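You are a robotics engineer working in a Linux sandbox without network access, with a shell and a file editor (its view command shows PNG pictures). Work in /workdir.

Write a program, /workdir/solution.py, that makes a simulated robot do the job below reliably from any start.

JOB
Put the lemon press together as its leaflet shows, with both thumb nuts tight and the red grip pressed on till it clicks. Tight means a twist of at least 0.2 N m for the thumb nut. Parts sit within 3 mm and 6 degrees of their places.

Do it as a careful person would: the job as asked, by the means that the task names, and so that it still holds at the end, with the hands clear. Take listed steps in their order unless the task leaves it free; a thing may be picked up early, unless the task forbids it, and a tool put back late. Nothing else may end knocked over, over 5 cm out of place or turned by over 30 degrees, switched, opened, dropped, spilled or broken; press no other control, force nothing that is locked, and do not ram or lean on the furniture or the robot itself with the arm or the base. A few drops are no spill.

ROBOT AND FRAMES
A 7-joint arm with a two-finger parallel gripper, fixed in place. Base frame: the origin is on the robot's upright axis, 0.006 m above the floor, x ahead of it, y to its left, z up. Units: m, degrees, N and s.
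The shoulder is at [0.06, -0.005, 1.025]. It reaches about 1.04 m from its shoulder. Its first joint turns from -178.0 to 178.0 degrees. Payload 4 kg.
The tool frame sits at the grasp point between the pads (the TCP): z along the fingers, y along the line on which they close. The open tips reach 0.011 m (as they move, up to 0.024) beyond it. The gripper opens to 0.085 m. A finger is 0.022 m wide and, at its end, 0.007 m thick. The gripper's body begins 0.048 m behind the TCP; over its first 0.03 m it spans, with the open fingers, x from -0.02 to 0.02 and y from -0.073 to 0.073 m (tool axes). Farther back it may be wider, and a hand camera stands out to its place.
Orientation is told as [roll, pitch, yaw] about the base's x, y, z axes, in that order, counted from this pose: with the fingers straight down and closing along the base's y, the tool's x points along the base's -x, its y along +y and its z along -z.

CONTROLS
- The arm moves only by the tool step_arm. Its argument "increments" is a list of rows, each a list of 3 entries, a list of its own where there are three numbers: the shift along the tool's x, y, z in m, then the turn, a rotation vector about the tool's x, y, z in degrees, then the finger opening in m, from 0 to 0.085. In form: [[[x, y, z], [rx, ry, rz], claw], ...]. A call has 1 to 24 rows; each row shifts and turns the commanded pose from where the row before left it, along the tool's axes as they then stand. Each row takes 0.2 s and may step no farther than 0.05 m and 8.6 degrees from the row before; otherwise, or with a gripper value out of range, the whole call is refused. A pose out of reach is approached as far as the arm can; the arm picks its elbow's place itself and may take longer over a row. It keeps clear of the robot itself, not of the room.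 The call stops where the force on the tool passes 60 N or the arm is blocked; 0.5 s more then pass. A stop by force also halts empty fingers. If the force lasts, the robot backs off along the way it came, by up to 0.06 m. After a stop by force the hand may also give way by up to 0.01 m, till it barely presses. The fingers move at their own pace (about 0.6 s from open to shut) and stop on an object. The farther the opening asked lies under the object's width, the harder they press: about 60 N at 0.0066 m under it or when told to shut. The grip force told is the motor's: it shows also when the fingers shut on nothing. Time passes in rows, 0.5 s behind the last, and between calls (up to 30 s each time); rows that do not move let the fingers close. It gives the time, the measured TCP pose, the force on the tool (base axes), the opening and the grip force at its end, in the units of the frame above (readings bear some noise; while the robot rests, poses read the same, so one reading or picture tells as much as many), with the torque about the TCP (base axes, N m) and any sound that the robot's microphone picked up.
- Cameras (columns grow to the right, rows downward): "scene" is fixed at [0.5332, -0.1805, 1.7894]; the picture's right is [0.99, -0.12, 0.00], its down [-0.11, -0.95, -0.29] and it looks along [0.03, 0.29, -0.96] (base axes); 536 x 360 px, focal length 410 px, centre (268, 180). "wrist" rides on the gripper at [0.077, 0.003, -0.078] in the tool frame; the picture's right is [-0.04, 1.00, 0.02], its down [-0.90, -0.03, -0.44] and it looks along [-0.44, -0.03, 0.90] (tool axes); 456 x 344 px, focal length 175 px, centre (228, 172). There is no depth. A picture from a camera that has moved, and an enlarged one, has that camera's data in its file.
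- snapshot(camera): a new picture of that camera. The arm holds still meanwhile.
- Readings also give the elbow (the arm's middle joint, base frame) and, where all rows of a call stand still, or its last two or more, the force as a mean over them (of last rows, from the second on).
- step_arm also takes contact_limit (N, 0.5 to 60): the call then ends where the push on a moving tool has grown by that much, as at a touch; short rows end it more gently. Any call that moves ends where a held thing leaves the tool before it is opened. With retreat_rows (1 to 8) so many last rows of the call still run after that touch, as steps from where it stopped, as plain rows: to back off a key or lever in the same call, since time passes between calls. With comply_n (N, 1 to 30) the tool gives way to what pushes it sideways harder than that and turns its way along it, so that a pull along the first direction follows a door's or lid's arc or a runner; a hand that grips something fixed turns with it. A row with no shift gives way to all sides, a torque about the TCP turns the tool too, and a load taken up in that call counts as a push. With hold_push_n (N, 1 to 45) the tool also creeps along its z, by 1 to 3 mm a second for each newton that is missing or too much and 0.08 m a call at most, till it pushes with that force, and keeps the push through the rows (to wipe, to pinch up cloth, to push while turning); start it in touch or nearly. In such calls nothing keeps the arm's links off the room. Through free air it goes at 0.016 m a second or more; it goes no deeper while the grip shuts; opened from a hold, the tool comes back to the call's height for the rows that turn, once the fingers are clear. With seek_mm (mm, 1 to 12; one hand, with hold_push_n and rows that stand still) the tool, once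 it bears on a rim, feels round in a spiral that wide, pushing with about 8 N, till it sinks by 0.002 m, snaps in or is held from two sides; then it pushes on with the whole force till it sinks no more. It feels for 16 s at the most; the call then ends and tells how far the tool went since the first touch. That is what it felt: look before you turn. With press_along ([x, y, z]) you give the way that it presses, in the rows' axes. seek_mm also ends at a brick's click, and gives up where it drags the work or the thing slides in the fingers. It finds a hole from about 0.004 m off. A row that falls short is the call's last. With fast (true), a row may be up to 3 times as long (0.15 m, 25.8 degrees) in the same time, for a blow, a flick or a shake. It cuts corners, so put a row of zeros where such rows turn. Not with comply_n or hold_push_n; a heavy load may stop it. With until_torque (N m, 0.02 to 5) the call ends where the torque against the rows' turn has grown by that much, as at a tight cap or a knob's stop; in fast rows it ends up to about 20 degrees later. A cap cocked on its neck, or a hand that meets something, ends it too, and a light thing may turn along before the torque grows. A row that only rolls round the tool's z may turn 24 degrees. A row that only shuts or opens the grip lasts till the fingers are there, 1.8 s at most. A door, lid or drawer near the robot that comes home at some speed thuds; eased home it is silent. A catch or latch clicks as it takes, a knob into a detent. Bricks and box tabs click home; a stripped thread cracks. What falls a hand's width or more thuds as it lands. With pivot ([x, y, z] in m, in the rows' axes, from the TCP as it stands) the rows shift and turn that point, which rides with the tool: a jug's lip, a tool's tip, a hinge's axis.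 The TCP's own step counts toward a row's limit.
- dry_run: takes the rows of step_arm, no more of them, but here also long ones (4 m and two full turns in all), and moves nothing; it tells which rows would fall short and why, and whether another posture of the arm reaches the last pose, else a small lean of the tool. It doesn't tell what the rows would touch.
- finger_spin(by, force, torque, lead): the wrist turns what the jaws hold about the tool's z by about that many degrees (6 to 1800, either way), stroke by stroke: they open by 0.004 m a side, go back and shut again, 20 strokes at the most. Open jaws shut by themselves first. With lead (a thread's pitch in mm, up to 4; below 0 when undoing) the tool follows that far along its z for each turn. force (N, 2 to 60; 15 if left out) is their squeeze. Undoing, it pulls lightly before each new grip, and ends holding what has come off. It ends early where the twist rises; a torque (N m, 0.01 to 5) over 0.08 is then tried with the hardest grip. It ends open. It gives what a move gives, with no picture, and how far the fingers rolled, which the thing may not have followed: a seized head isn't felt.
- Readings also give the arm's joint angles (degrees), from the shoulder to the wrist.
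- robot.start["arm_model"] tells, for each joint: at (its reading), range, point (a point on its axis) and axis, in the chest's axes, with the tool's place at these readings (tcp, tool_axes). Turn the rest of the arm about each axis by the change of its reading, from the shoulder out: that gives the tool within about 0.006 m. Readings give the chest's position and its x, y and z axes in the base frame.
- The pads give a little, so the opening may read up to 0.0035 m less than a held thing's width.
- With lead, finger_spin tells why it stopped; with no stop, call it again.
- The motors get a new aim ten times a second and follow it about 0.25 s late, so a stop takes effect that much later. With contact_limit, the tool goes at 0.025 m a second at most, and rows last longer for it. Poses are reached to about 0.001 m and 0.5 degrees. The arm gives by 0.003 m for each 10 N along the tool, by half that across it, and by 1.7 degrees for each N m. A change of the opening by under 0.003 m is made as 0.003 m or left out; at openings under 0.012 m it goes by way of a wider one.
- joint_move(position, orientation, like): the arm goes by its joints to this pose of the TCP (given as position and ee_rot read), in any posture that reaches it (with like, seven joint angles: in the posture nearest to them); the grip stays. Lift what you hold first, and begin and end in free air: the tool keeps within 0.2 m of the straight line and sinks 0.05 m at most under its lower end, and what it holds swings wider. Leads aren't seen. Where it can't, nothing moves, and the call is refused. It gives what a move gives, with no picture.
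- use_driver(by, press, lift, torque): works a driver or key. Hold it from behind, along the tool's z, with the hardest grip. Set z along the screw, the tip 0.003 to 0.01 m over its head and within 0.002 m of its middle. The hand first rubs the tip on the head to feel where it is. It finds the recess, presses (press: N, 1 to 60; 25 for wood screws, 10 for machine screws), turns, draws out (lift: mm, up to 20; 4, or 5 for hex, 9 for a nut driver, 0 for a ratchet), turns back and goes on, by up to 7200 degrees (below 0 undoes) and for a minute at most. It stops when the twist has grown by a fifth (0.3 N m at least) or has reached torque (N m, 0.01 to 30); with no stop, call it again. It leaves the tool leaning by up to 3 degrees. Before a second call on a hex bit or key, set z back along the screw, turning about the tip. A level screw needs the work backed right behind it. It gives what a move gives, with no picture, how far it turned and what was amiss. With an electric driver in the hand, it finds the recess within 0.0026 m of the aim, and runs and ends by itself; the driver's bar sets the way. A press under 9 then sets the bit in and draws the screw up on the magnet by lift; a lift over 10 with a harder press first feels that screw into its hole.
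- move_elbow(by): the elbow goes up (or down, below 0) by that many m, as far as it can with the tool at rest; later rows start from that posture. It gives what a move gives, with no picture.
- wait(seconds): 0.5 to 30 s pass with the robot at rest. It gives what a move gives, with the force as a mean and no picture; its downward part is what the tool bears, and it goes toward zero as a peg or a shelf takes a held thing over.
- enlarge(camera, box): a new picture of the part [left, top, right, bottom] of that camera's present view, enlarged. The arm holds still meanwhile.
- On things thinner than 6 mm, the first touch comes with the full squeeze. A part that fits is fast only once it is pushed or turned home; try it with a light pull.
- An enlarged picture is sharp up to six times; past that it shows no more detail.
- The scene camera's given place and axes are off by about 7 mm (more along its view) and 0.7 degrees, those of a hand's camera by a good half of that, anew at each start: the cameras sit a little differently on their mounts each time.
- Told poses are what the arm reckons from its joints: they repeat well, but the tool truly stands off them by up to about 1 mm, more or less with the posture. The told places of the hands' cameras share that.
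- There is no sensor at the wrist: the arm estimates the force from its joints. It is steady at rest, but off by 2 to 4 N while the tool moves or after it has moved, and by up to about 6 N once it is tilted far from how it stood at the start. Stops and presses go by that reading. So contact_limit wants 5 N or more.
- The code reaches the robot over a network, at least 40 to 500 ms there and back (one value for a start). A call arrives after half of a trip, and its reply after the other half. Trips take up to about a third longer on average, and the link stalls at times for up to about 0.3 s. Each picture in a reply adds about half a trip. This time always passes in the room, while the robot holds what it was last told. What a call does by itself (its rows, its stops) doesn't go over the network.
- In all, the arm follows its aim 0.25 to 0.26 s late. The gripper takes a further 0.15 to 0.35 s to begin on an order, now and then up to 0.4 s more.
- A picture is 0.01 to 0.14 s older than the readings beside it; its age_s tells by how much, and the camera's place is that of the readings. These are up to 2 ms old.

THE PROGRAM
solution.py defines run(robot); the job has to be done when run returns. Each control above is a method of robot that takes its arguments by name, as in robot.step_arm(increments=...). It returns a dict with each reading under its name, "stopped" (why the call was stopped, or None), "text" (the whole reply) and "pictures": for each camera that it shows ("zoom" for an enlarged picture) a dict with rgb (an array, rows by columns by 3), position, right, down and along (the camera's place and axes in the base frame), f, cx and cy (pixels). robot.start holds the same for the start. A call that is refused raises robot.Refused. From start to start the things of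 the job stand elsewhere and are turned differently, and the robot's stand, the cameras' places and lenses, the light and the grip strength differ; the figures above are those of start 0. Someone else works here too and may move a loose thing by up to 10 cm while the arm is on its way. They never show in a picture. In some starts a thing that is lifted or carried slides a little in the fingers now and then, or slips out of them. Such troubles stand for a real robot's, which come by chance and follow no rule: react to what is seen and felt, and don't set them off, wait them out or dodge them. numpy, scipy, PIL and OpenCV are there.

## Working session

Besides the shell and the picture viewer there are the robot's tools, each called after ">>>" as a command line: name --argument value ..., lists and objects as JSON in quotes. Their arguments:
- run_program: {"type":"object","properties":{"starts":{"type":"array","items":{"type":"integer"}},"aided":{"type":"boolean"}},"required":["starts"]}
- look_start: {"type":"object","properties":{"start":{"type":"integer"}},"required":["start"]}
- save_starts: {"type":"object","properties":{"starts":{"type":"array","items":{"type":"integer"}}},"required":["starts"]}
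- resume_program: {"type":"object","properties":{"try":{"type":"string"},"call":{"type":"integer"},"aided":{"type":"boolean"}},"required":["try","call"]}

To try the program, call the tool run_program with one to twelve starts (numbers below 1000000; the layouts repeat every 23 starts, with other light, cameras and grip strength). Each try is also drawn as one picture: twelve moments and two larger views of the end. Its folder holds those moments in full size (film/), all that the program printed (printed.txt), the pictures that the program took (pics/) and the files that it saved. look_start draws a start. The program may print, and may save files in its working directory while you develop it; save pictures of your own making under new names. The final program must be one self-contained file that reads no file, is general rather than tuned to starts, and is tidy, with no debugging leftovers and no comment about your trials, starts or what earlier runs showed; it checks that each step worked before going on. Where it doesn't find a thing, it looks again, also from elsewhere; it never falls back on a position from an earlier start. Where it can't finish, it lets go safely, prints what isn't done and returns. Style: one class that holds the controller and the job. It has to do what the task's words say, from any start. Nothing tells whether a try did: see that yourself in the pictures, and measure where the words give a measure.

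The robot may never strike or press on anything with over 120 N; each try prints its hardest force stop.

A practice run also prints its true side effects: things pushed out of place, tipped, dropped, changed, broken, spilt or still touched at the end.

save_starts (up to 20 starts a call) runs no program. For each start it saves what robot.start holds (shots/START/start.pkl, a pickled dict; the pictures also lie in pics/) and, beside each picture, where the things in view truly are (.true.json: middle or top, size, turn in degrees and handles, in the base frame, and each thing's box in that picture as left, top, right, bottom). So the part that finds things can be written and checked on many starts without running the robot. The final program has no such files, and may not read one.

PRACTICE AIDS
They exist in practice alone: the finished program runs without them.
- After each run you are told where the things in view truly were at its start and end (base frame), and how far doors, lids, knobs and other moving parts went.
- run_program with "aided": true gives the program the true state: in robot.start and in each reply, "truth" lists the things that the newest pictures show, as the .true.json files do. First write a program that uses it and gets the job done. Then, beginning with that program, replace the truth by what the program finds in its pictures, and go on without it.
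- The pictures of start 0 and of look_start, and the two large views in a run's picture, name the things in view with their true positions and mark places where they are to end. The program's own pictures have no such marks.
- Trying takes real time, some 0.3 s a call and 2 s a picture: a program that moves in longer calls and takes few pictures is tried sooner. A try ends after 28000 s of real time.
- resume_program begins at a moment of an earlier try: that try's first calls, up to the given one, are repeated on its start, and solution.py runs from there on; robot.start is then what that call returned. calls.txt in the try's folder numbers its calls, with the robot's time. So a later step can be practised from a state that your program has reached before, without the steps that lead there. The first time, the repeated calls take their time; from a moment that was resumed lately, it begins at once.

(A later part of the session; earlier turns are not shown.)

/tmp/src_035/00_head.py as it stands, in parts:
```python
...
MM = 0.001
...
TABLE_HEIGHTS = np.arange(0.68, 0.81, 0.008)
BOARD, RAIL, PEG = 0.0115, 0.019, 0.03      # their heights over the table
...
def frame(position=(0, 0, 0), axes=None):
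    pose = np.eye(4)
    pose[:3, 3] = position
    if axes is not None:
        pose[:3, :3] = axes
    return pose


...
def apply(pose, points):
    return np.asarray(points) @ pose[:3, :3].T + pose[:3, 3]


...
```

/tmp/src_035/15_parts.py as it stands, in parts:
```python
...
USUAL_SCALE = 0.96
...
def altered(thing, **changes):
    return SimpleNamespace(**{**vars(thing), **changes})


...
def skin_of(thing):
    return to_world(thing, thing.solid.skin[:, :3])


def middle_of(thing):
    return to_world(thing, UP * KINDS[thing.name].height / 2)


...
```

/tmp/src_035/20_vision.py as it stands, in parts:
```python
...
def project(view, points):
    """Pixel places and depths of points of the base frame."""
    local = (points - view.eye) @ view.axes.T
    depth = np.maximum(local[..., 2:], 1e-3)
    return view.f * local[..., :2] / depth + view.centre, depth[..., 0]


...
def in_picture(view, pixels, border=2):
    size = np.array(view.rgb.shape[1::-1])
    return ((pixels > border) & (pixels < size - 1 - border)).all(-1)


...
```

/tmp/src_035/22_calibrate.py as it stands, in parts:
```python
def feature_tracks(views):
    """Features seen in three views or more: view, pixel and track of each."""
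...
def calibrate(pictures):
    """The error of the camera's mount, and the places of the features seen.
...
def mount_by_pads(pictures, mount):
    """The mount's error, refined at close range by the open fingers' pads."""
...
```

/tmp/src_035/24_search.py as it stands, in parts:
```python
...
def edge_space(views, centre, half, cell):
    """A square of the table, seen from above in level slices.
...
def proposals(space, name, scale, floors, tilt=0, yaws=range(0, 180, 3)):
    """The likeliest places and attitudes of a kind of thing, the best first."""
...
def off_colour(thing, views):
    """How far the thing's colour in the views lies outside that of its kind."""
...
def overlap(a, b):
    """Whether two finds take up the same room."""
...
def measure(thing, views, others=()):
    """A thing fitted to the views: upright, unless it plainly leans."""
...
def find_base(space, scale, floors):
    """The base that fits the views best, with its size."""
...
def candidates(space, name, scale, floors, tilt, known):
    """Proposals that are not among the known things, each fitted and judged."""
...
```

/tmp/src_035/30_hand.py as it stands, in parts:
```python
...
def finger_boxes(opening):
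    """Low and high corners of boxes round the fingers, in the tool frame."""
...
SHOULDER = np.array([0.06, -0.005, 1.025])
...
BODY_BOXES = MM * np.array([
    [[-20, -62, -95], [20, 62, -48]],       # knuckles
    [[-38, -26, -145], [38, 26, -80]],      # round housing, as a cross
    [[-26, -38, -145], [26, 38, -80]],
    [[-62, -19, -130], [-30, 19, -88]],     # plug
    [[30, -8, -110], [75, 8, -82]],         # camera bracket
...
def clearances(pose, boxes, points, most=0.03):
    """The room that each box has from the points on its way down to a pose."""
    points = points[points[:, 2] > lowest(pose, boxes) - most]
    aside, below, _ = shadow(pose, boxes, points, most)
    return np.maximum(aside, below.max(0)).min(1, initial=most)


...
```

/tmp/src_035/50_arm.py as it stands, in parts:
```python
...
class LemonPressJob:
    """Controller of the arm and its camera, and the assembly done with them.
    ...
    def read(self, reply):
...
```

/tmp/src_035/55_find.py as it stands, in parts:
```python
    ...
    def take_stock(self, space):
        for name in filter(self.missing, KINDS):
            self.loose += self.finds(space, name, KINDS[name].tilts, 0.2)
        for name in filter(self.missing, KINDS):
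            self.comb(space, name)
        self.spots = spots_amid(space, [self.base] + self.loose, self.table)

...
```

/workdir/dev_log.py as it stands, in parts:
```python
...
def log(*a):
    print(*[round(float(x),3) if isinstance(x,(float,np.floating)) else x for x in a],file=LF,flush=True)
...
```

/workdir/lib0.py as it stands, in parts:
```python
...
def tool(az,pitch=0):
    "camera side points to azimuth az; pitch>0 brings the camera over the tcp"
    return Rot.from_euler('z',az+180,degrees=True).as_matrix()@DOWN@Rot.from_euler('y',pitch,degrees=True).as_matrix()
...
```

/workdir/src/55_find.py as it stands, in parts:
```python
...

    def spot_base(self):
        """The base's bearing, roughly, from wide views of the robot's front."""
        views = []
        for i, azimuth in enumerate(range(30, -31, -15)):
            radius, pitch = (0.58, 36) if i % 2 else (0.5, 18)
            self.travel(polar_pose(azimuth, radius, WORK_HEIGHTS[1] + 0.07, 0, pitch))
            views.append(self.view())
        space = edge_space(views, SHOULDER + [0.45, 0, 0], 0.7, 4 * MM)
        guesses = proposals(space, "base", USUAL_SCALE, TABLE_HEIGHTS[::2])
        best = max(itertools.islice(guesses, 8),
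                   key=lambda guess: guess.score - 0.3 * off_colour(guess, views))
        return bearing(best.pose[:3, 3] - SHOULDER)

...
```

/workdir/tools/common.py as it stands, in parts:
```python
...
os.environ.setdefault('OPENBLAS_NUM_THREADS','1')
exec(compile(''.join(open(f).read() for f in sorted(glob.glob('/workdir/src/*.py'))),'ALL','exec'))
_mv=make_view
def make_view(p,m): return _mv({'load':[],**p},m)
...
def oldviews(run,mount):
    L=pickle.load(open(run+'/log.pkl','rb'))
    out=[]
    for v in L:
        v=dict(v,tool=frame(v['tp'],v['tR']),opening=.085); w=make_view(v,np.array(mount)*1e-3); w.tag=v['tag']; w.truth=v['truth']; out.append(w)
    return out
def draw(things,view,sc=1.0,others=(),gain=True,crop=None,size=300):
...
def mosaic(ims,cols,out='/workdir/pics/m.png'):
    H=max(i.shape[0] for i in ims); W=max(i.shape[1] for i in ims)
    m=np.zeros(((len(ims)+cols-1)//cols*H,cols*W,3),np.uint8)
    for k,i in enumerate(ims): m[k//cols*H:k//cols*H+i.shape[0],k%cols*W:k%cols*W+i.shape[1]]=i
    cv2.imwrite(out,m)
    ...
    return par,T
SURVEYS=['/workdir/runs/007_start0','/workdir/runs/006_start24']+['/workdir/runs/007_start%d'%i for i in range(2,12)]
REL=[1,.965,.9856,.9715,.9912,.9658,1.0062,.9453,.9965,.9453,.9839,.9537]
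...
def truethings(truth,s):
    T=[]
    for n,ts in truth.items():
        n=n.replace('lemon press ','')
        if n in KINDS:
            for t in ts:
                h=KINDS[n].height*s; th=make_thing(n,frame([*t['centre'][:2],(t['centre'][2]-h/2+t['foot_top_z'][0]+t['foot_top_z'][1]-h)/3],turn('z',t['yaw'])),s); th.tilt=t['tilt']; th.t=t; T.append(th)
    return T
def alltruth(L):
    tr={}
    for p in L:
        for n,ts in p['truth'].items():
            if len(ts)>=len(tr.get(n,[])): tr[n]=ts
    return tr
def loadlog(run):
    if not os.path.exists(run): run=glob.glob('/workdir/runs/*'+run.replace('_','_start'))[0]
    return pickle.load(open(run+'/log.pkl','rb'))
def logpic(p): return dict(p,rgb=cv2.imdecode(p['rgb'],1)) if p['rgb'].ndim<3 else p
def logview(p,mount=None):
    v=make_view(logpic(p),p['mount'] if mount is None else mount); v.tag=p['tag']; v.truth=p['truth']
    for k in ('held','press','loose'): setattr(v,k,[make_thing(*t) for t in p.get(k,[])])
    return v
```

```bash
cd /workdir; cat tools/t_close.py; ls close cases; cat tools/t_flip.py | head -30
```

```text
exec(open('/workdir/tools/common.py').read())
import time
def job(c):
    V=[logview(p) for p in c['pics']]; j=LemonPressJob.__new__(LemonPressJob); j.base,*j.seated=V[-1].press; j.loose=list(V[-1].loose); j.table=j.base.pose[2,3]; j.held=j.leaflet=None; j.tool=V[-1].tool
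    j.look_round=lambda *a:V; return j,V
if __name__=='__main__' and len(sys.argv)>1:
  C=[c for f in sorted(glob.glob('/workdir/close/*.pkl')) for c in pickle.load(open(f,'rb')) if c['there']==(len(sys.argv)<3)]; ok=[]
  for c in C[int(sys.argv[1])::2]:
    j,V=job(c); p=(j.look_closely(c['name'],c['spot']) or [None])[0]
    e=p and np.linalg.norm(middle_of(p)-c['centre'])/MM
    if (p and e<6 and p.merit>.45) if c['there'] else not p: ok.append(1); continue
    print(c['run'],c['k'],c['name'],c['tilt'],p and f'lean {lean(p.pose):.0f} merit {p.merit:.2f} sup {p.support:.2f} weak {p.weakest:.2f} ev {p.evidence:.0f} col {off_colour(p,V):.2f} err {e:.0f}',flush=True)
  print('ok',len(ok))
cases:
0.pkl
1.pkl
10.pkl
2.pkl
3.pkl
4.pkl
5.pkl
6.pkl
7.pkl
8.pkl
9.pkl

close:
031_101.pkl
031_92.pkl
034_115.pkl
034_116.pkl
034_118.pkl
034_119.pkl
034_121.pkl
034_123.pkl
034_124.pkl
034_125.pkl
exec(open('/workdir/tools/common.py').read())
import time
for run in sys.argv[1:]:
    L=loadlog(run); out=[]
    idx=[i for i,p in enumerate(L) if p['tag'].endswith('inspect')][::2]
    for i in idx:
        V=[logview(L[i]),logview(L[i+1])]
        mid=np.mean([v.tool[:3,3] for v in V],0); t=min(V[0].loose,key=lambda t:np.linalg.norm((middle_of(t)-mid)[:2]))
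        if 180 not in KINDS[t.name].fallen: continue
        oth=[o for o in V[0].loose+V[0].press if o is not t and apart(o.pose,t.pose)<.2]
        a=max((measure(g,V,oth) for g in rocked(t)),key=lambda f:f.support)
        b=max((measure(g,V,oth) for g in overturned(a)),key=lambda f:f.support)
        q=min(L[i]['truth'][t.name],key=lambda q:np.linalg.norm(middle_of(t)-q['centre']))
        print(run,i,f"{t.name.split()[-1]:9s} true {q['tilt']:3d} | {lean(a.pose):3.0f} {a.support:.2f} {a.weakest:.2f} {a.evidence:3.0f} {a.odds:4.0f} | {lean(b.pose):3.0f} {b.support:.2f} {b.weakest:.2f} {b.evidence:3.0f} {b.odds:4.0f}")
```

```bash
cd /workdir; sed -i "s#glob.glob('/workdir/src/\*.py')#glob.glob(os.environ.get('SRC','/workdir/src')+'/*.py')#" tools/common.py; (for k in 0 1; do SRC=/tmp/src_035 python3 tools/t_close.py $k; done > /tmp/a.txt 2>&1 &  for k in 0 1; do python3 tools/t_close.py $k; done > /tmp/b.txt 2>&1; wait); echo OLD; cat /tmp/a.txt; echo NEW; cat /tmp/b.txt
```

```text
OLD
034_118 169 ring bridge 13 None
034_124 58 short sleeve 105 lean 77 merit 0.44 sup 0.52 weak 0.39 ev 249 col 0.00 err 1
034_125 178 domed plunger 108 lean 108 merit 0.39 sup 0.49 weak 0.34 ev 711 col 0.00 err 1
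ok 33
034_115 296 long sleeve 90 lean 90 merit 0.43 sup 0.47 weak 0.42 ev 202 col 0.00 err 3
034_118 969 guide bush 90 None
034_119 303 domed plunger 116 None
034_124 252 reamer cone 0 lean 0 merit 0.44 sup 0.58 weak 0.43 ev 200 col 0.05 err 2
034_125 212 domed plunger 108 lean 108 merit 0.38 sup 0.44 weak 0.34 ev 654 col 0.00 err 1
ok 31
NEW
034_118 169 ring bridge 13 None
034_124 58 short sleeve 105 lean 76 merit 0.45 sup 0.54 weak 0.41 ev 242 col 0.00 err 1
034_125 178 domed plunger 108 lean 108 merit 0.38 sup 0.48 weak 0.33 ev 640 col 0.00 err 1
ok 33
034_115 296 long sleeve 90 lean 90 merit 0.43 sup 0.46 weak 0.42 ev 190 col 0.00 err 3
034_118 969 guide bush 90 None
034_119 303 domed plunger 116 None
034_124 252 reamer cone 0 lean 0 merit 0.44 sup 0.58 weak 0.43 ev 200 col 0.05 err 2
034_125 212 domed plunger 108 lean 108 merit 0.38 sup 0.43 weak 0.36 ev 620 col 0.00 err 2
ok 31
```

```bash
cd /workdir; cat > /tmp/t_c.py <<'EOF'
exec(open('/workdir/tools/common.py').read())
L=loadlog('035_144'); v=logview(L[75]); tool=v.tool.copy(); tool[:3,3]=[.4594,.2538,.8221]
print(tool[:3,:3].round(2))
B=np.vstack([BODY_BOXES,finger_boxes(.0349)])
for t in v.loose+v.press:
    c=clearances(tool,B,skin_of(t))/MM
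    if c.min()<25:
        P=apply(inv(tool),skin_of(t)); k=c.argmin(); d=np.linalg.norm(P-np.clip(P,B[k,0],B[k,1]),axis=1)
        print(t.name,middle_of(t).round(3),c.round(0),'nearest in tool',(P[d.argmin()]/MM).round())
mosaic([draw([],logview(L[i]),.9) for i in (73,74,75)],3)
EOF
python3 /tmp/t_c.py; grep -n 'torque' runs/035_start144/calls.txt | sed -n 1,2p | cut -c1-200; sed -n '135,137p' runs/035_start144/calls.txt | cut -c1-200
```

```text
[[-0.2   0.97  0.16]
 [ 0.74  0.26 -0.62]
 [-0.64 -0.   -0.77]]
short sleeve [0.461 0.243 0.781] [30. 30. 30. 30. 30. 30. 30. 30. 30.  9. 16. 25.  7. 13. 25.] nearest in tool [  0. -10.  17.]
long sleeve [0.415 0.197 0.789] [30. 30. 30. 30. 30. 30. 30. 30. 30. 30. 30. 30. 25. 22. 30.] nearest in tool [-28. -54.  23.]
135 166.7 s step_arm
136 167.8 s step_arm
137 168.6 s step_arm
```

View /workdir/pics/m.png

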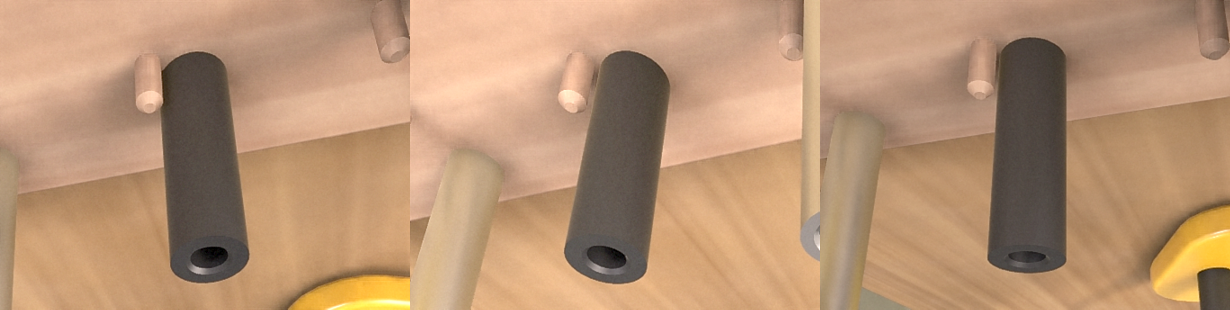

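```bash
cd /workdir; ls runs/035_start144/film
```

```text
00_0s.png
01_14s.png
02_35s.png
03_50s.png
04_87s.png
05_99s.png
06_122s.png
07_140s.png
08_159s.png
09_178s.png
10_211s.png
11_228s.png
```

```bash
cd /workdir; grep 'stock\|MISSING\|finds' runs/035_start144/log.txt | cut -c1-150; echo; grep 'MISSING\|  finds' runs/035_*/log.txt | cut -c1-150; echo; python3 - <<'EOF'
import re,glob,numpy as np,collections
M=collections.defaultdict(list)
for f in sorted(glob.glob('runs/03[145]_*/log.txt')+glob.glob('runs/029_*/log.txt')):
    for l in open(f):
        m=re.match(r'  stock (.*?) \[.*?\] lean (\d+) merit (\S+) vs truth \[(.*?)\]',l)
        if m:
            e=np.linalg.norm(np.array(m[4].split(),float))
            if e>5: print(f[5:-8],l.strip())
            else: M[m[1]].append(float(m[3]))
for k,v in M.items(): print(k,len(v),np.percentile(v,[0,10,50]).round(2))
EOF
```

```text
  finds domed plunger p46 least 0.15 cpu 30 lean 0 merit 0.19 vs truth [-3.2 -1.  -0.4] tilt 0
  finds domed plunger p52 least 0.4 cpu 33 lean 0 merit 0.50 vs truth [-1.2 -1.2 -1.4] tilt 0
  finds long sleeve p52 least 0.15 cpu 33 lean 0 merit 0.19 vs truth [191.3  73.5  -1.2] tilt 0
  finds long sleeve p58 least 0.4 cpu 35
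  finds long sleeve p58 least 0.3 cpu 38 lean 91 merit 0.37 vs truth [202.5  15.1 -35.2] tilt 0
  stock ring bridge [358. 288. 761.] lean 0 merit 0.35 vs truth [-0.7  0.9 -2.2] tilt 0
  stock crossbar [304. 368. 763.] lean 0 merit 0.28 vs truth [-0.2  1.  -0.6] tilt 0
  stock pip strainer [ 748. -299.  762.] lean 0 merit 0.45 vs truth [-2.  -1.7 -1. ] tilt 0
  stock steel beaker [ 664. -170.  776.] lean 0 merit 0.48 vs truth [ 0.3 -0.5 -0.1] tilt 0
  stock palm grip [ 803. -126.  764.] lean 0 merit 0.38 vs truth [ 2.   1.3 -2.1] tilt 0
  stock reamer cone [751. -97. 772.] lean 0 merit 0.36 vs truth [-1.9 -1.   3.3] tilt 0
  stock guide bush [887.   0. 749.] lean 0 merit 0.25 vs truth [-2.3 -1.7 -0.3] tilt 0
  stock thumb nut [471. 410. 757.] lean 0 merit 0.33 vs truth [ 0.8 -2.  -1.7] tilt 0
  stock thumb nut [558. 460. 745.] lean 0 merit 0.27 vs truth [-0.1 -2.  -2.1] tilt 0
  stock short sleeve [461. 245. 779.] lean 0 merit 0.30 vs truth [-0.1  1.4 -1.7] tilt 0
  stock short sleeve [402. 489. 770.] lean 0 merit 0.26 vs truth [ 0.5 -1.3  1. ] tilt 0
  stock long sleeve [415. 197. 789.] lean 0 merit 0.22 vs truth [-0.3  0.4 -2.9] tilt 0
  stock domed plunger [950. -51. 798.] lean 0 merit 0.50 vs truth [-1.2 -1.2 -1.4] tilt 0
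  stock long sleeve [705. 309. 757.] lean 91 merit 0.37 vs truth [202.5  15.1 -35.2] tilt 0

runs/035_start140/log.txt:  finds long sleeve p46 least 0.15 cpu 33 lean 0 merit 0.17 vs truth [250.8  59.9  -0.5] tilt 0
runs/035_start140/log.txt:  finds long sleeve p52 least 0.4 cpu 34
runs/035_start140/log.txt:  finds long sleeve p52 least 0.3 cpu 38 lean 90 merit 0.43 vs truth [212.7  62.3 -35.1] tilt 0
runs/035_start143/log.txt:  finds short sleeve p46 least 0.15 cpu 31
runs/035_start143/log.txt:  finds short sleeve p52 least 0.4 cpu 33 lean 90 merit 0.74 vs truth [-0.9 -0.2  0.1] tilt 90
runs/035_start143/log.txt:  finds short sleeve p86 least 0.15 cpu 39 lean 0 merit 0.26 vs truth [-0.7  0.2  0.2] tilt 0
runs/035_start143/log.txt:  finds short sleeve p92 least 0.4 cpu 41 lean 0 merit 0.53 vs truth [-0.8  0.2 -0.5] tilt 0
runs/035_start144/log.txt:  finds domed plunger p46 least 0.15 cpu 30 lean 0 merit 0.19 vs truth [-3.2 -1.  -0.4] tilt 0
runs/035_start144/log.txt:  finds domed plunger p52 least 0.4 cpu 33 lean 0 merit 0.50 vs truth [-1.2 -1.2 -1.4] tilt 0
runs/035_start144/log.txt:  finds long sleeve p52 least 0.15 cpu 33 lean 0 merit 0.19 vs truth [191.3  73.5  -1.2] tilt 0
runs/035_start144/log.txt:  finds long sleeve p58 least 0.4 cpu 35
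runs/035_start144/log.txt:  finds long sleeve p58 least 0.3 cpu 38 lean 91 merit 0.37 vs truth [202.5  15.1 -35.2] tilt 0

029_start80 stock guide bush [ 712. -457.  768.] lean 0 merit 0.44 vs truth [-5.3  3.4  9.1] tilt 0
031_start100 stock guide bush [760. 160. 764.] lean 0 merit 0.22 vs truth [-1.6 -1.3  7.5] tilt 0
034_start123 stock guide bush [759. 159. 764.] lean 0 merit 0.27 vs truth [-2.7 -1.8  7.8] tilt 0
034_start124 stock palm grip [ 380. -568.  751.] lean 39 merit 0.70 vs truth [-0.1 -1.3 -6.7] tilt 0
035_start140 stock long sleeve [651. 436. 753.] lean 90 merit 0.43 vs truth [212.7  62.3 -35.1] tilt 0
035_start144 stock long sleeve [705. 309. 757.] lean 91 merit 0.37 vs truth [202.5  15.1 -35.2] tilt 0
035_start145 stock guide bush [ 653. -458.  757.] lean 0 merit 0.23 vs truth [  4.5  -1.5 -10. ] tilt 0
035_start149 stock guide bush [ 712. -458.  768.] lean 0 merit 0.44 vs truth [-4.8  2.1  8.7] tilt 0
ring bridge 35 [0.35 0.5  0.57]
crossbar 35 [0.28 0.4  0.47]
pip strainer 35 [0.45 0.52 0.59]
domed plunger 35 [0.26 0.32 0.38]
steel beaker 35 [0.39 0.44 0.51]
palm grip 34 [0.38 0.47 0.67]
reamer cone 35 [0.36 0.52 0.6 ]
guide bush 30 [0.25 0.34 0.42]
thumb nut 70 [0.22 0.36 0.42]
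short sleeve 70 [0.26 0.3  0.43]
long sleeve 68 [0.21 0.26 0.35]
```

```bash
cd /workdir; sed -n '1,/^def overturned/p' src/24_search.py; sed -n '/^def candidates/,$p' src/24_search.py; cat tools/t_survey.py; grep -h 'mount' runs/035_*/log.txt
```

```text
# ------------------------------------------------------------------ search

WAYS = 8    # directions that edges are sorted into


def worth_of_pixels(view):
    """How much each pixel counts: the more, the more steeply it looks down."""
    height, width = view.rgb.shape[:2]
    coarse = np.mgrid[4:width:8, 4:height:8].T
    rays = ray_of(view, coarse.reshape(-1, 2))
    counts = in_sight(view, view.eye + 0.4 * rays) * np.maximum(-rays[:, 2], 0) ** 3
    return cv2.resize(counts.reshape(coarse.shape[:2]).astype(np.float32),
                      (width, height))[..., None]


def level_edges(view, slack):
    """Per pixel, how strong an edge lies near it in each level direction, and
    how much that pixel counts, both in percent."""
    xx, xy, yy = view.contrast.transpose(2, 0, 1)
    power = np.hypot(xx - yy, 2 * xy)
    angle = 0.5 * np.arctan2(2 * xy, xx - yy)
    pixels = np.dstack(np.meshgrid(*map(np.arange, power.shape[::-1])))
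    normal = np.dstack([np.cos(angle), np.sin(angle)])
    plane = np.dstack([normal, -(normal * (pixels - view.centre)).sum(2) / view.f])
    plane = plane @ view.axes
    off = (np.arctan2(plane[..., 1:2], plane[..., :1])
           - np.arange(WAYS) * np.pi / WAYS).astype(np.float32)
    ridge = power / (cv2.dilate(power, np.ones((5, 5), np.uint8)) + 1e-6)
    strength = power / (power + 25) * np.minimum(1, 1.6 * ridge)
    size = 2 * int(slack * view.f / 0.4 + 0.5) + 1
    edges = cv2.dilate(strength[..., None] * np.cos(off) ** 8,
                       cv2.getStructuringElement(cv2.MORPH_ELLIPSE, (size, size)))
    edges = cv2.GaussianBlur(edges, (0, 0), 0.3 * size)
    edges -= 0.5 * np.roll(edges, WAYS // 2, 2)
    counts = worth_of_pixels(view)
    return np.round(100 * np.dstack([edges * counts, counts])).astype(np.int8)


def from_above(space, images, height):
    """The weighted mean of one image for each view of a space, as cast on a
    level plane. Their last channels are the weights, in percent."""
    total = np.zeros((space.size, space.size, images[0].shape[2]), np.int16)
    for view, image in zip(space.views, images):
        lens = np.c_[view.f * np.eye(3, 2), np.r_[view.centre, 1]]
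        plane = np.c_[space.cell * np.eye(3, 2), np.r_[space.corner, height] - view.eye]
        total += cv2.warpPerspective(
            image, lens @ view.axes @ plane, total.shape[:2],
            flags=cv2.INTER_NEAREST | cv2.WARP_INVERSE_MAP)
    share = total[..., :-1] * (np.float32(100) / (total[..., -1:] + 40))
    return share.transpose(2, 0, 1).astype(np.int8, order="C")


def edge_space(views, centre, half, cell):
    """A square of the table, seen from above in level slices.

    An edge that truly lies at a slice's height shows there in all the views.
    """
    square = SimpleNamespace(views=views, corner=centre[:2] - half,
                             size=int(2 * half / cell), cell=cell)
    edges = [level_edges(view, 0.6 * cell) for view in views]
    return altered(square, layer=functools.lru_cache(None)(
        lambda index: from_above(square, edges, 2 * cell * index)))


def match_everywhere(space, thing):
    """How well the thing's top view fits at each place of the space."""
    points, along, weight = lines_of(thing, 3 * UP)
    weight = weight * (along[:, :2] ** 2).sum(1) ** 2
    chosen = np.searchsorted(np.cumsum(weight) / weight.sum(),
                             (np.arange(64) + 0.5) / 64)
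    ways = np.round(np.arctan2(along[:, 0], -along[:, 1]) / np.pi * WAYS) % WAYS
    cells = np.c_[np.round(points / space.cell / [1, 1, 2]), ways].astype(int)
    pad, size = abs(cells[:, :2]).max(), space.size
    total = np.zeros((size + 2 * pad,) * 2, np.int16)
    for x, y, level, way in cells[chosen]:
        total[pad - y:, pad - x:][:size, :size] += space.layer(level)[way]
    return total[pad:-pad, pad:-pad] / np.float32(6400)


def resting(thing, floor):
    sunk = floor - skin_of(thing)[:, 2].min()
    return altered(thing, pose=shifted(thing.pose, UP * sunk))


def proposals(space, name, scale, floors, tilt=0, yaws=range(0, 180, 3)):
    """The likeliest places and attitudes of a kind of thing, the best first."""
    model = make_thing(name, frame(), scale)
    attitudes = [resting(swung(model, turn("z", yaw) @ turn("y", tilt)), floor)
                 for floor in floors for yaw in yaws]
    best = np.zeros((space.size,) * 2, np.float32)
    which = np.zeros(best.shape, int)
    for index, thing in enumerate(attitudes):
        score = match_everywhere(space, thing)
        which[score > best] = index
        best = np.maximum(best, score)
    for _ in range(60):
        _, score, _, spot = cv2.minMaxLoc(best)
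        thing = attitudes[which[spot[::-1]]]
        place = np.r_[space.corner + np.array(spot) * space.cell, 0]
        yield altered(thing, pose=shifted(thing.pose, place), score=score)
        cv2.circle(best, spot, int(0.012 / space.cell), 0, -1)


def colour_error(tones, name):
    """How far the tones of an image lie outside the colour of a kind of part."""
    hue, saturation, value = cv2.split(
        cv2.cvtColor(np.float32(tones), cv2.COLOR_RGB2HSV))
    usual, spread, palest, deepest, lightest = COLOURS[KINDS[name].colour]
    return (np.maximum(abs(wrap(hue - usual)) - spread, 0) / 100 + np.max(
        [palest - saturation, saturation - deepest, value - lightest], 0, initial=0))


def off_colour(thing, views):
    """How far the thing's colour in the views lies outside that of its kind."""
    points = skin_of(thing)
    normals = thing.solid.skin[:, 3:] @ thing.pose[:3, :3].T
    tones = [np.zeros((1, 3))]
    for view in views:
        seen = (unit(view.eye - points) * normals).sum(1) > 0.4
        seen[seen] = in_sight(view, points[seen], [thing])
        if seen.any():
            pixels = project(view, points[seen])[0]
            tones.append(sample(view.rgb, pixels[None])[0] / view.white)
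    return colour_error([[np.median(np.vstack(tones), axis=0)]], thing.name).item()


def odd_spots(space, name, height, known):
    """Places where something unknown that has a kind's colour stands out from
    the ground, the plainest first."""
    images = []
    for view in space.views:
        ground = cv2.medianBlur(view.rgb, 2 * int(0.12 * view.f) + 1) + 0.0
        odd = (view.rgb - ground) / (ground + 30)
        odd = {"steel": odd, "black": -odd}.get(KINDS[name].colour, abs(odd))
        odd = odd.max(2).clip(0, 1) - 4 * colour_error(view.rgb / view.white, name)
        counts = 100 * worth_of_pixels(view)[..., 0]
        for thing in known:
            outline = project(view, skin_of(thing))[0].clip(-3000, 3000)
            cv2.fillConvexPoly(counts, cv2.convexHull(np.int32(outline)), 0)
        counts = cv2.erode(counts, None, iterations=3)
        images.append(np.dstack([odd.clip(0) * counts, counts]).astype(np.int8))
    odd = cv2.GaussianBlur(np.float32(from_above(space, images, height)[0]),
                           (0, 0), 0.01 / space.cell)
    cells = np.mgrid[:space.size, :space.size].T
    places = space.corner + cells * space.cell
    odd *= abs(np.linalg.norm(places - SHOULDER[:2], axis=2) - 0.65) < 0.35
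    odd *= np.exp(-4 * np.square(cells / space.size - 0.5).sum(2))
    while odd.max() > 2:
        spot = cv2.minMaxLoc(odd)[3]
        yield np.r_[places[spot[::-1]], height]
        cv2.circle(odd, spot, int(0.05 / space.cell), 0, -1)


def overlap(a, b):
    """Whether two finds take up the same room."""
    def mostly_within(inner, outer):
        skin = skin_of(outer).astype(np.float32)
        hull = cv2.convexHull(skin[:, :2].copy())
        inside = [cv2.pointPolygonTest(hull, (x, y), False) > 0
                  and skin[:, 2].min() - 0.01 < z < skin[:, 2].max() + 0.01
                  for x, y, z in skin_of(inner)[::5]]
        return np.mean(inside) > 0.35

    return (np.linalg.norm(middle_of(a) - middle_of(b)) < 0.2
            and (mostly_within(a, b) or mostly_within(b, a)))


def best_fit(guesses, views, freedom, reach=4 * MM, others=()):
    return max((fit(guess, views, freedom, reach, others) for guess in guesses),
               key=lambda found: found.support)


def yawed(thing):
    """Guesses that cover the ways in which a lobed thing may be turned."""
    return [altered(thing, pose=thing.pose @ frame(axes=turn("z", yaw)))
            for yaw in ((0, -20, 20) if KINDS[thing.name].period == 60 else (0,))]


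def rocked(thing):
    """Guesses that cover the ways in which a rounded thing may stand."""
    tilts = KINDS[thing.name].tilts[1:]
    upright = swung(thing, spin(swing(thing.pose[:3, 2], UP)))
    return [thing] + [upright] * len(tilts) + [
        swung(upright, turn("z", yaw) @ turn("y", tilt))
        for tilt in tilts for yaw in range(0, 360, 45)]


def overturned(thing):
def candidates(space, name, scale, floors, tilt, known):
    """Proposals that are not among the known things, each fitted and judged."""
    sectors = ([range(0, 180, 3)] if KINDS[name].period == 180
               else np.arange(0, 360, 10).reshape(4, -1) if tilt % 180 else [[0]])
    guesses, found = [], []
    for yaws in sectors[:2] if name in REVERSIBLE else sectors:
        fresh = (thing for thing in proposals(space, name, scale, floors, tilt, yaws)
                 if not any(overlap(thing, other) for other in known))
        guesses += itertools.islice(fresh, 4 if len(sectors) > 1 else 6)
    for guess in guesses:
        thing = measure(altered(guess, rough=0.6 * MM), space.views)
        sunk = min(floors) - skin_of(thing)[:, 2].min()
        thing.merit = ((thing.support + 2 * thing.weakest) / 3
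                       * min(1, thing.evidence / 25)
                       - off_colour(thing, space.views)
                       - 20 * max(sunk - 4 * MM, -sunk - PEG, 0))
        found.append(altered(thing, rough=guess.rough))
    return found


def spots_amid(space, things, table):
    """Places of the table amid the things: x, y and how strong the strongest
    edge near each is, be it of a board, a peg or a part."""
    levels = np.round((table + np.linspace(0, PEG, 4)) / space.cell / 2)
    edges = np.max([space.layer(int(level)) for level in levels], (0, 1))
    size = int(0.05 / space.cell)
    edges = cv2.dilate(edges.astype(np.float32) / 100,
                       cv2.getStructuringElement(cv2.MORPH_ELLIPSE, (size, size)))
    cells = [(thing.pose[:2, 3] - space.corner) / space.cell for thing in things]
    amid = cv2.fillConvexPoly(np.zeros(edges.shape, np.uint8),
                              cv2.convexHull(np.int32(cells)), 1)
    rows, columns = 5 * np.array(np.nonzero(amid[::5, ::5]))
    return np.c_[space.corner + np.c_[columns, rows] * space.cell,
                 edges[rows, columns]]


exec(open('/workdir/tools/common.py').read())
import time
for run in sys.argv[1:]:
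    L=loadlog(run); tr=alltruth(L[:47])
    pics=[dict(logpic(p),load=[]) for p in L[:47] if p['tag']=='sweep']
    pads=[dict(logpic(p),load=[]) for p in L[:47] if p['tag']=='pad_pictures']
    del L
    tiles=[p for i,p in enumerate(pics) if i%3]
    m0,features=calibrate(pics)
    mount=mount_by_pads(pads,m0); print('==',run,(m0/MM).round(1),((mount-m0)/MM).round(1))
    views=[make_view(t,mount) for t in tiles]
    space = edge_space(views, SHOULDER + [0.45, 0, 0], 0.7, 4 * MM)
    base = find_base(space, USUAL_SCALE, TABLE_HEIGHTS)
    j=LemonPressJob.__new__(LemonPressJob); j.base=base; j.table=base.pose[2,3]; j.loose=[]; j.seated=[]; j.held=None; j.misses=[]; j.tool=frame()
    j.comb=lambda *a:0; j.take_stock(edge_space(views,base.pose[:3,3],0.64,2*MM))
    out=[]
    for t in [base]+j.loose:
        c=middle_of(t); q=min(tr.get(t.name.replace('base','lemon press base'),[dict(centre=[0,0,0],tilt=-1)]),key=lambda q:np.linalg.norm(c-q['centre']))
        out.append(f"{t.name.split()[-1]} {getattr(t,'merit',t.support):.2f} e{np.linalg.norm(c-q['centre'])/MM:.1f}"+(f" lean {lean(t.pose):.0f}/{q['tilt']}" if lean(t.pose)>1 or q['tilt'] else ''))
    print('  ',' | '.join(out),'MISSING',[n for n in KINDS if j.missing(n)],flush=True)
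  mount [ 2.1  2.9 -1.2 -1.4  4.8 -6. ] pads add [-1.4  2.8  1.4  1.2  0.1  1.1]
  mount [-6.3 -6.9  6.1  0.8  1.1  3. ] pads add [-0.9  0.4  0.3  0.2  0.1  0.5]
  mount [-2.2  2.4  3.8 -1.3  0.2 -6. ] pads add [ 0.2 -0.2 -0.1 -0.  -0.6  1. ]
  mount [ 0.7 -1.8  5.8 -0.8  1.  -0.9] pads add [-0.4  0.8  0.3  0.3  0.1  0.1]
  mount [ 1.3 -2.2  6.3 -4.8 -1.3 -5.9] pads add [-0.1  0.   0.   0.  -0.1  0.3]
  mount [ 2.8 -2.5  3.9 -3.7  2.9  0.3] pads add [ 0.4  0.6  0.4  0.4  0.4 -1.1]
  mount [-28.1  -1.9  -4.4   1.5   9.4  -1.7] pads add [ 27.6   8.6   5.7   3.4 -11.4   1. ]
  mount [-4.4 -3.8 -7.2 -1.5  0.1 -3.1] pads add [ 1.2 -0.2 -0.  -0.  -0.2 -0.5]
  mount [-0.   3.6 -9.7  0.9  0.7 -0.9] pads add [-1.5 -0.8 -0.3 -0.3  0.1  1.1]
  mount [ 1.3 -0.7 11.6  0.1  1.4 -8.3] pads add [-0.6 -1.2 -0.4 -0.5  0.7 -1.1]
  mount [-6.  -1.4 -3.3  1.3  2.8  6. ] pads add [ 0.  -0.5 -0.2 -0.2 -0.2  0.5]
  mount [ 4.9  6.6 -2.1  2.7 -0.2  0.4] pads add [ 0.2 -0.4 -0.1 -0.1 -0.1 -0.1]
```

```bash
cd /workdir; cat src/22_calibrate.py; mkdir -p surveys; cat > tools/mk_survey.py <<'EOF'
exec(open('/workdir/tools/common.py').read())
for d in sorted(glob.glob('/workdir/runs/'+sys.argv[1])):
    out='/workdir/surveys/'+os.path.basename(d).replace('start','')+'.pkl'
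    if not os.path.exists(d+'/log.pkl') or os.path.exists(out): continue
    L=loadlog(d)[:47]
    if sum(p['tag']=='sweep' for p in L)==36: pickle.dump(L,open(out,'wb'))
EOF
python3 tools/mk_survey.py '03[145]_*'; python3 tools/mk_survey.py '02[459]_*'; ls surveys | wc -l; grep 'stock' runs/035_start140/log.txt | awk '{printf "%s %s; ",$3,$(NF-8)}'
```

```text
def feature_tracks(views):
    """Features seen in three views or more: view, pixel and track of each."""
    sift = cv2.SIFT_create(900, contrastThreshold=0.015,
                           enable_precise_upscale=True)
    pixels, rays, looks = [], [], []
    for view in views:
        grey = cv2.cvtColor(view.rgb, cv2.COLOR_RGB2GRAY)
        grey = cv2.convertScaleAbs(grey, alpha=220 / np.percentile(grey + 1.0, 99))
        keys, look = sift.detectAndCompute(grey, None)
        pixels.append(np.array([key.pt for key in keys]).reshape(-1, 2))
        looks.append(unit(np.sqrt(look)) if keys else np.zeros((0, 128)))
        rays.append(ray_of(view, pixels[-1]))
    first = np.cumsum([0] + [len(p) for p in pixels])
    links = [np.zeros((0, 2), int)]
    for i, j in itertools.combinations(range(len(views)), 2):
        baseline = views[j].eye - views[i].eye
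        if np.linalg.norm(baseline) < 0.01 or min(len(rays[i]), len(rays[j])) < 5:
            continue
        likeness = looks[i] @ looks[j].T
        a, b = np.arange(len(likeness)), likeness.argmax(1)
        best = likeness[a, b]
        likeness[a, b] = 0
        normal = np.cross(rays[i], rays[j][b])
        depth = ((np.cross(baseline, rays[j][b]) * normal).sum(1)
                 / ((normal ** 2).sum(1) + 1e-12))
        height = views[i].eye[2] + depth * rays[i][:, 2]
        good = ((1 - best < 0.55 * (1 - likeness.max(1))) & (depth > 0.14)
                & (abs(unit(normal) @ baseline) < 0.015)
                & (height > WORK_HEIGHTS[0]) & (height < WORK_HEIGHTS[1]))
        links.append(np.c_[a + first[i], b + first[j]][good])
    links = np.vstack(links)
    graph = coo_matrix((np.ones(len(links)), links.T), (first[-1],) * 2)
    track = connected_components(graph, directed=False)[1]
    keep = np.bincount(track)[track] >= 3
    source = np.repeat(np.arange(len(views)), np.diff(first))
    return source[keep], np.vstack(pixels)[keep], track[keep]


def calibrate(pictures):
    """The error of the camera's mount, and the places of the features seen.

    A bundle adjustment, in which each stop of the arm may be a little off too.
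    """
    views = [make_view(picture, np.zeros(6)) for picture in pictures]
    source, pixels, track = feature_tracks(views)
    eyes, axes, focal, centre = (
        np.array([getattr(view, name) for view in views])[source]
        for name in ("eye", "axes", "f", "centre"))
    stop = np.unique(eyes.round(3), axis=0, return_inverse=True)[1].ravel() + 1
    track = np.unique(track, return_inverse=True)[1]
    seen = np.c_[(pixels - centre) / focal[:, None], np.ones(len(track))]
    prior = np.vstack([np.repeat([7, 4], 3)]
                      + [np.repeat([0.7, 0.3], 3)] * stop.max()) * MM
    error = np.zeros_like(prior)
    trust = np.ones(len(track))
    rows = np.arange(len(track))
    by_track = coo_matrix((trust, (track, rows))).tocsr()

    def summed(terms):
        total = by_track @ (terms.reshape(len(track), -1) * trust[:, None])
        return total.reshape(-1, *terms.shape[1:])

    for limit in (30, 15, 8, 5, 3, 2, 1.5, 1.5, 1.5, 1.5):
        total = error[0] + error[stop]
        eye = eyes + np.einsum("ni,nij->nj", total[:, 3:], axes)
        look = spin(total[:, :3]) @ axes
        flat = (np.eye(3)[:2] - seen[:, :2, None] * UP) * focal[:, None, None]
        depth = np.ones(len(track))
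        for _ in range(2):
            slope = flat / depth[:, None, None]
            by_point = slope @ look
            square = by_point.transpose(0, 2, 1) @ by_point
            doubt = np.linalg.inv(summed(square) + 1e-9 * np.eye(3))
            points = (doubt @ summed(square @ eye[..., None]))[..., 0]
            local = np.einsum("nij,nj->ni", look, points[track] - eye)
            depth = np.maximum(local[:, 2], 0.1)
        miss = slope @ local[..., None]
        worst = np.zeros(len(points))
        np.maximum.at(worst, track, np.linalg.norm(miss, axis=(1, 2)))
        by_error = np.zeros((len(track), len(error), 6, 2))
        by_error[rows, stop] = by_error[:, 0] = np.concatenate(
            [np.cross(local[:, None], slope), -slope], 2).transpose(0, 2, 1)
        by_error = by_error.reshape(len(track), -1, 2)
        mixed = summed(by_error @ by_point)
        weighted, over = by_error * trust[:, None, None], ([0, 2], [0, 2])
        stiffness = (np.tensordot(weighted, by_error, over)
                     - np.tensordot(mixed @ doubt, mixed, over))
        hold = (0.2 * limit / prior.ravel()) ** 2
        if limit < 30:
            error -= np.linalg.solve(
                stiffness + np.diag(hold), hold * error.ravel()
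                + (weighted @ miss).sum((0, 2))).reshape(-1, 6)
        trust = ((worst[track] < limit) + 1e-6) / np.sqrt(
            1 + (miss ** 2).sum((1, 2)) / (0.25 * limit) ** 2)
    firm = (worst < 1.5) & (np.trace(doubt, axis1=1, axis2=2) < (6 * MM) ** 2)
    return error[0], points[firm]


def mount_by_pads(pictures, mount):
    """The mount's error, refined at close range by the open fingers' pads."""
    lines = np.array(
        [[(x, y, -26.3), (x, y, 7.85)]
         for x, y in ((-11, 42.5), (11, 42.5), (11, 43.95), (11, 49.05))]
        + [[(11, 43.5, z), (11, 49, z)] for z in (-26.3, 7.85)]
        + [[(-x, 42.5, z), (x, 42.5, z)] for x, z in ((11, -26.3), (6, 11))])
    pads = SimpleNamespace(solid=wires([*lines, *lines * [1, -1, 1]]), scale=1,
                           rough=0.15 * MM)
    # In the tool's own frame, with the hand's bulk out of the way.
    views = [altered(carried(make_view(picture, mount), frame()), tool=frame(-UP))
             for picture in pictures]
    eye, axes = views[0].eye, views[0].axes
    pivot = eye + 0.4 * axes[2]     # at the table's distance the mount is right
    pads = best_fit([swung(altered(pads, pose=frame(2 * MM * z * UP)),
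                           spin(np.radians([x, y, 0]) / 3), pivot)
                     for x, y, z in itertools.product((-1, 0, 1), repeat=3)],
                    views, leeway(0, 2, 0.5, pivot=pivot))
    if pads.support < SEEN:
        return mount
    return mount + np.r_[axes @ rotvec(pads.pose[:3, :3]),
                         axes @ (apply(inv(pads.pose), eye) - eye)]


def leaflet_among(features, table):
    """The slanted sheet that most features above the table lie on, as a thing."""
    high = features[features[:, 2] > table + 0.03]
    if len(high) < 20:
        return None
    a, b, c = high[np.random.default_rng(0).integers(len(high), size=(3, 400))]
    normals = unit(np.cross(b - a, c - a))
    near = abs(high @ normals.T - (a * normals).sum(1)) < 4 * MM
    steep = np.linalg.norm(normals * LEVEL, axis=1) > 0.5
    points = high[near[:, (near.sum(0) * steep).argmax()]]
    points = points[cKDTree(points).query(points, 4)[0][:, 3] < 0.07]
    if len(points) < 15:
        return None
    normal = np.linalg.svd(points - points.mean(0), False)[2][2]
    across = unit(np.cross(UP, normal))
    pose = frame(points.mean(0), np.c_[across, np.cross(normal, across), normal])
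    x, y, _ = apply(inv(pose), points).T / MM
    left, right, top = x.min() - 30, x.max() + 30, y.max() + 80
    foot = (table - pose[2, 3]) / pose[2, 1] / MM
    sheet = np.array([[left, foot], [right, foot], [right, top], [left, top]])
    return SimpleNamespace(solid=plate([sheet / 3], 0, 1), pose=pose, scale=3)


49
bridge merit; [259. merit; strainer merit; plunger 0.38; beaker 0.42; grip 0.47; cone 0.66; bush merit; nut merit; nut merit; sleeve merit; sleeve 0.26; sleeve merit; sleeve merit; 
```

```bash
cd /workdir; cat > tools/sv.py <<'EOF'
exec(open('/workdir/tools/common.py').read())
def sv(run):
    L=pickle.load(open(f'/workdir/surveys/{run}.pkl','rb')); P=lambda tag:[dict(logpic(p),load=[]) for p in L if p['tag']==tag]
    pics=P('sweep'); return SimpleNamespace(pics=pics,pads=P('pad_pictures'),tiles=[p for i,p in enumerate(pics) if i%3],truth=alltruth(L),first=P('spot_base'))
def jobof(s,mount):
    views=[make_view(t,mount) for t in s.tiles]
    base=find_base(edge_space(views,SHOULDER+[0.45,0,0],0.7,4*MM),USUAL_SCALE,TABLE_HEIGHTS)
    j=LemonPressJob.__new__(LemonPressJob); j.base=base; j.table=base.pose[2,3]; j.loose=[]; j.seated=[]; j.held=j.leaflet=None; j.tool=frame(); j.comb=lambda *a:0
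    return j,edge_space(views,base.pose[:3,3],0.64,2*MM)
def err(t,tr):
    c=middle_of(t); return min(np.linalg.norm(c-q['centre'])/MM for q in tr.get(t.name.replace('base','lemon press base'),[dict(centre=[0,0,0])]))
EOF
cat > /tmp/t1.py <<'EOF'
exec(open('/workdir/tools/sv.py').read())
ims=[]
for run in ('035_140','035_144'):
    s=sv(run); m0,F=calibrate(s.pics); m=mount_by_pads(s.pads,m0); j,space=jobof(s,m); j.take_stock(space); print(run,len(F),'base',j.base.support,err(j.base,s.truth))
    j.loose=[t for t in j.loose if t.name!='long sleeve']
    fl=j.table+np.array([0,BOARD])
    print(' props',[(round(t.score,2),round(err(t,s.truth))) for t in itertools.islice((t for t in proposals(space,'long sleeve',j.base.scale,fl,0,[0]) if not any(overlap(t,o) for o in j.loose)),20)])
    print(' cands',[(round(t.merit,2),round(t.support,2),round(t.weakest,2),round(err(t,s.truth))) for t in candidates(space,'long sleeve',j.base.scale,fl,0,j.loose)])
    for t in truethings({'long sleeve':s.truth['long sleeve']},j.base.scale):
        f=measure(altered(t,rough=.6*MM),space.views); print(' true',f.support,f.weakest,f.evidence,off_colour(f,space.views),err(f,s.truth))
        ims+=[draw([f],v,crop=t,size=200) for v in space.views if in_picture(v,project(v,middle_of(t))[0])][:6]; ims+=[ims[0]*0]*(-len(ims)%6)
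mosaic(ims,6)
EOF
python3 /tmp/t1.py | sed 's/np.float64//g'
```

```text
035_140 156 base 0.4976091576985177 1.6553900889682625
 props [(0.42, 2), (0.37, 1), (0.3, 259), (0.25, 322), (0.25, 69), (0.24, 154), (0.21, 443), (0.21, 457), (0.21, 298), (0.2, 280), (0.2, 302), (0.2, 167), (0.2, 431), (0.19, 316), (0.19, 695), (0.19, 296), (0.19, 385), (0.19, 507), (0.18, 314), (0.18, 408)]
 cands [((0.2), (0.28), (0.16), 2), ((0.17), (0.25), (0.13), 1), ((0.17), (0.24), (0.14), 258), ((0.14), (0.17), (0.14), 320), ((0.08), (0.13), (0.06), 69), ((-0.02), (0.14), (0.07), 155)]
 true 0.2500139014201215 0.12965156539367742 89.19092701747213 0.0 1.51526396277733
 true 0.2780801226306163 0.15715859378920954 136.00658115143318 0.0 1.771854866909906
035_144 80 base 0.350176482658907 5.212473117072258
 props [(0.25, 7), (0.24, 305), (0.24, 5), (0.24, 514), (0.23, 529), (0.23, 482), (0.23, 205), (0.23, 204), (0.23, 373), (0.23, 456), (0.22, 521), (0.22, 471), (0.22, 353), (0.21, 238), (0.19, 222), (0.18, 341), (0.18, 317), (0.18, 521), (0.18, 216), (0.18, 169)]
 cands [((0.2), (0.21), (0.19), 4), ((0.1), (0.15), (0.14), 303), ((0.17), (0.18), (0.17), 4), ((0.1), (0.15), (0.09), 515), ((0.04), (0.09), (0.07), 527), ((0.09), (0.11), (0.08), 480)]
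 true 0.2536239433774074 0.16817268241538996 81.33840296333119 0.0 2.193623941345089
 true 0.17792052637942762 0.16139519982964556 62.60957827934766 0.0 3.5937731918775055
```

View /workdir/pics/m.png

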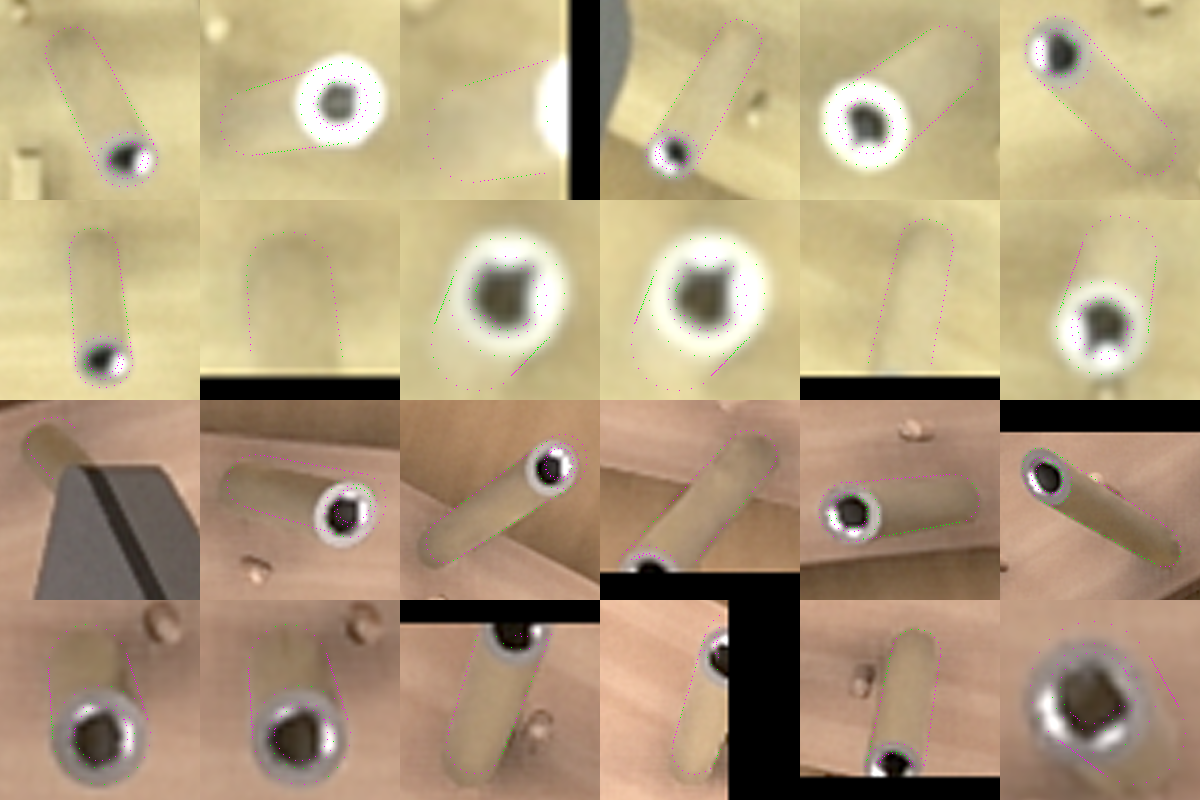

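```bash
cd /workdir; cat > /tmp/t2.py <<'EOF'
exec(open('/workdir/tools/sv.py').read())
ims=[]
for run,ks in (('035_140',(47,49,52)),('035_144',(53,55,58))):
    L=loadlog(run); t=logview(L[ks[-1]+1]).loose[-1]
    ims+=[draw([t],logview(L[k]),.65) for k in ks]
    s=sv(run); V=[make_view(p,np.zeros(6)) for p in s.pics]; src,px,tr=feature_tracks(V); print(run,len(set(tr)),np.bincount(src))
    ims.append(draw([],V[6],.65))
for k in range(0,36,3):
    im=draw([],V[k],.65)
    for p in px[src==k]: cv2.circle(im,tuple(map(int,p*.65)),2,(0,255,0),-1)
    ims.append(im)
mosaic(ims,4)
EOF
python3 /tmp/t2.py
```

```text
035_140 603 [  6  10   6  55  31  38 107  56  98 115 102 105 146 156 136  85 105  41  78 112  79 145 140 110 148  78 104  63  41  47  57  24  28   6   3   2]
035_144 678 [ 34  31  27 108  68  69 162  94 112 168 116  91 125 122  84  66  64  20  85  77  27 147 111  59 159 110 113  94  81  86  65  79  67  31  15  23]
```

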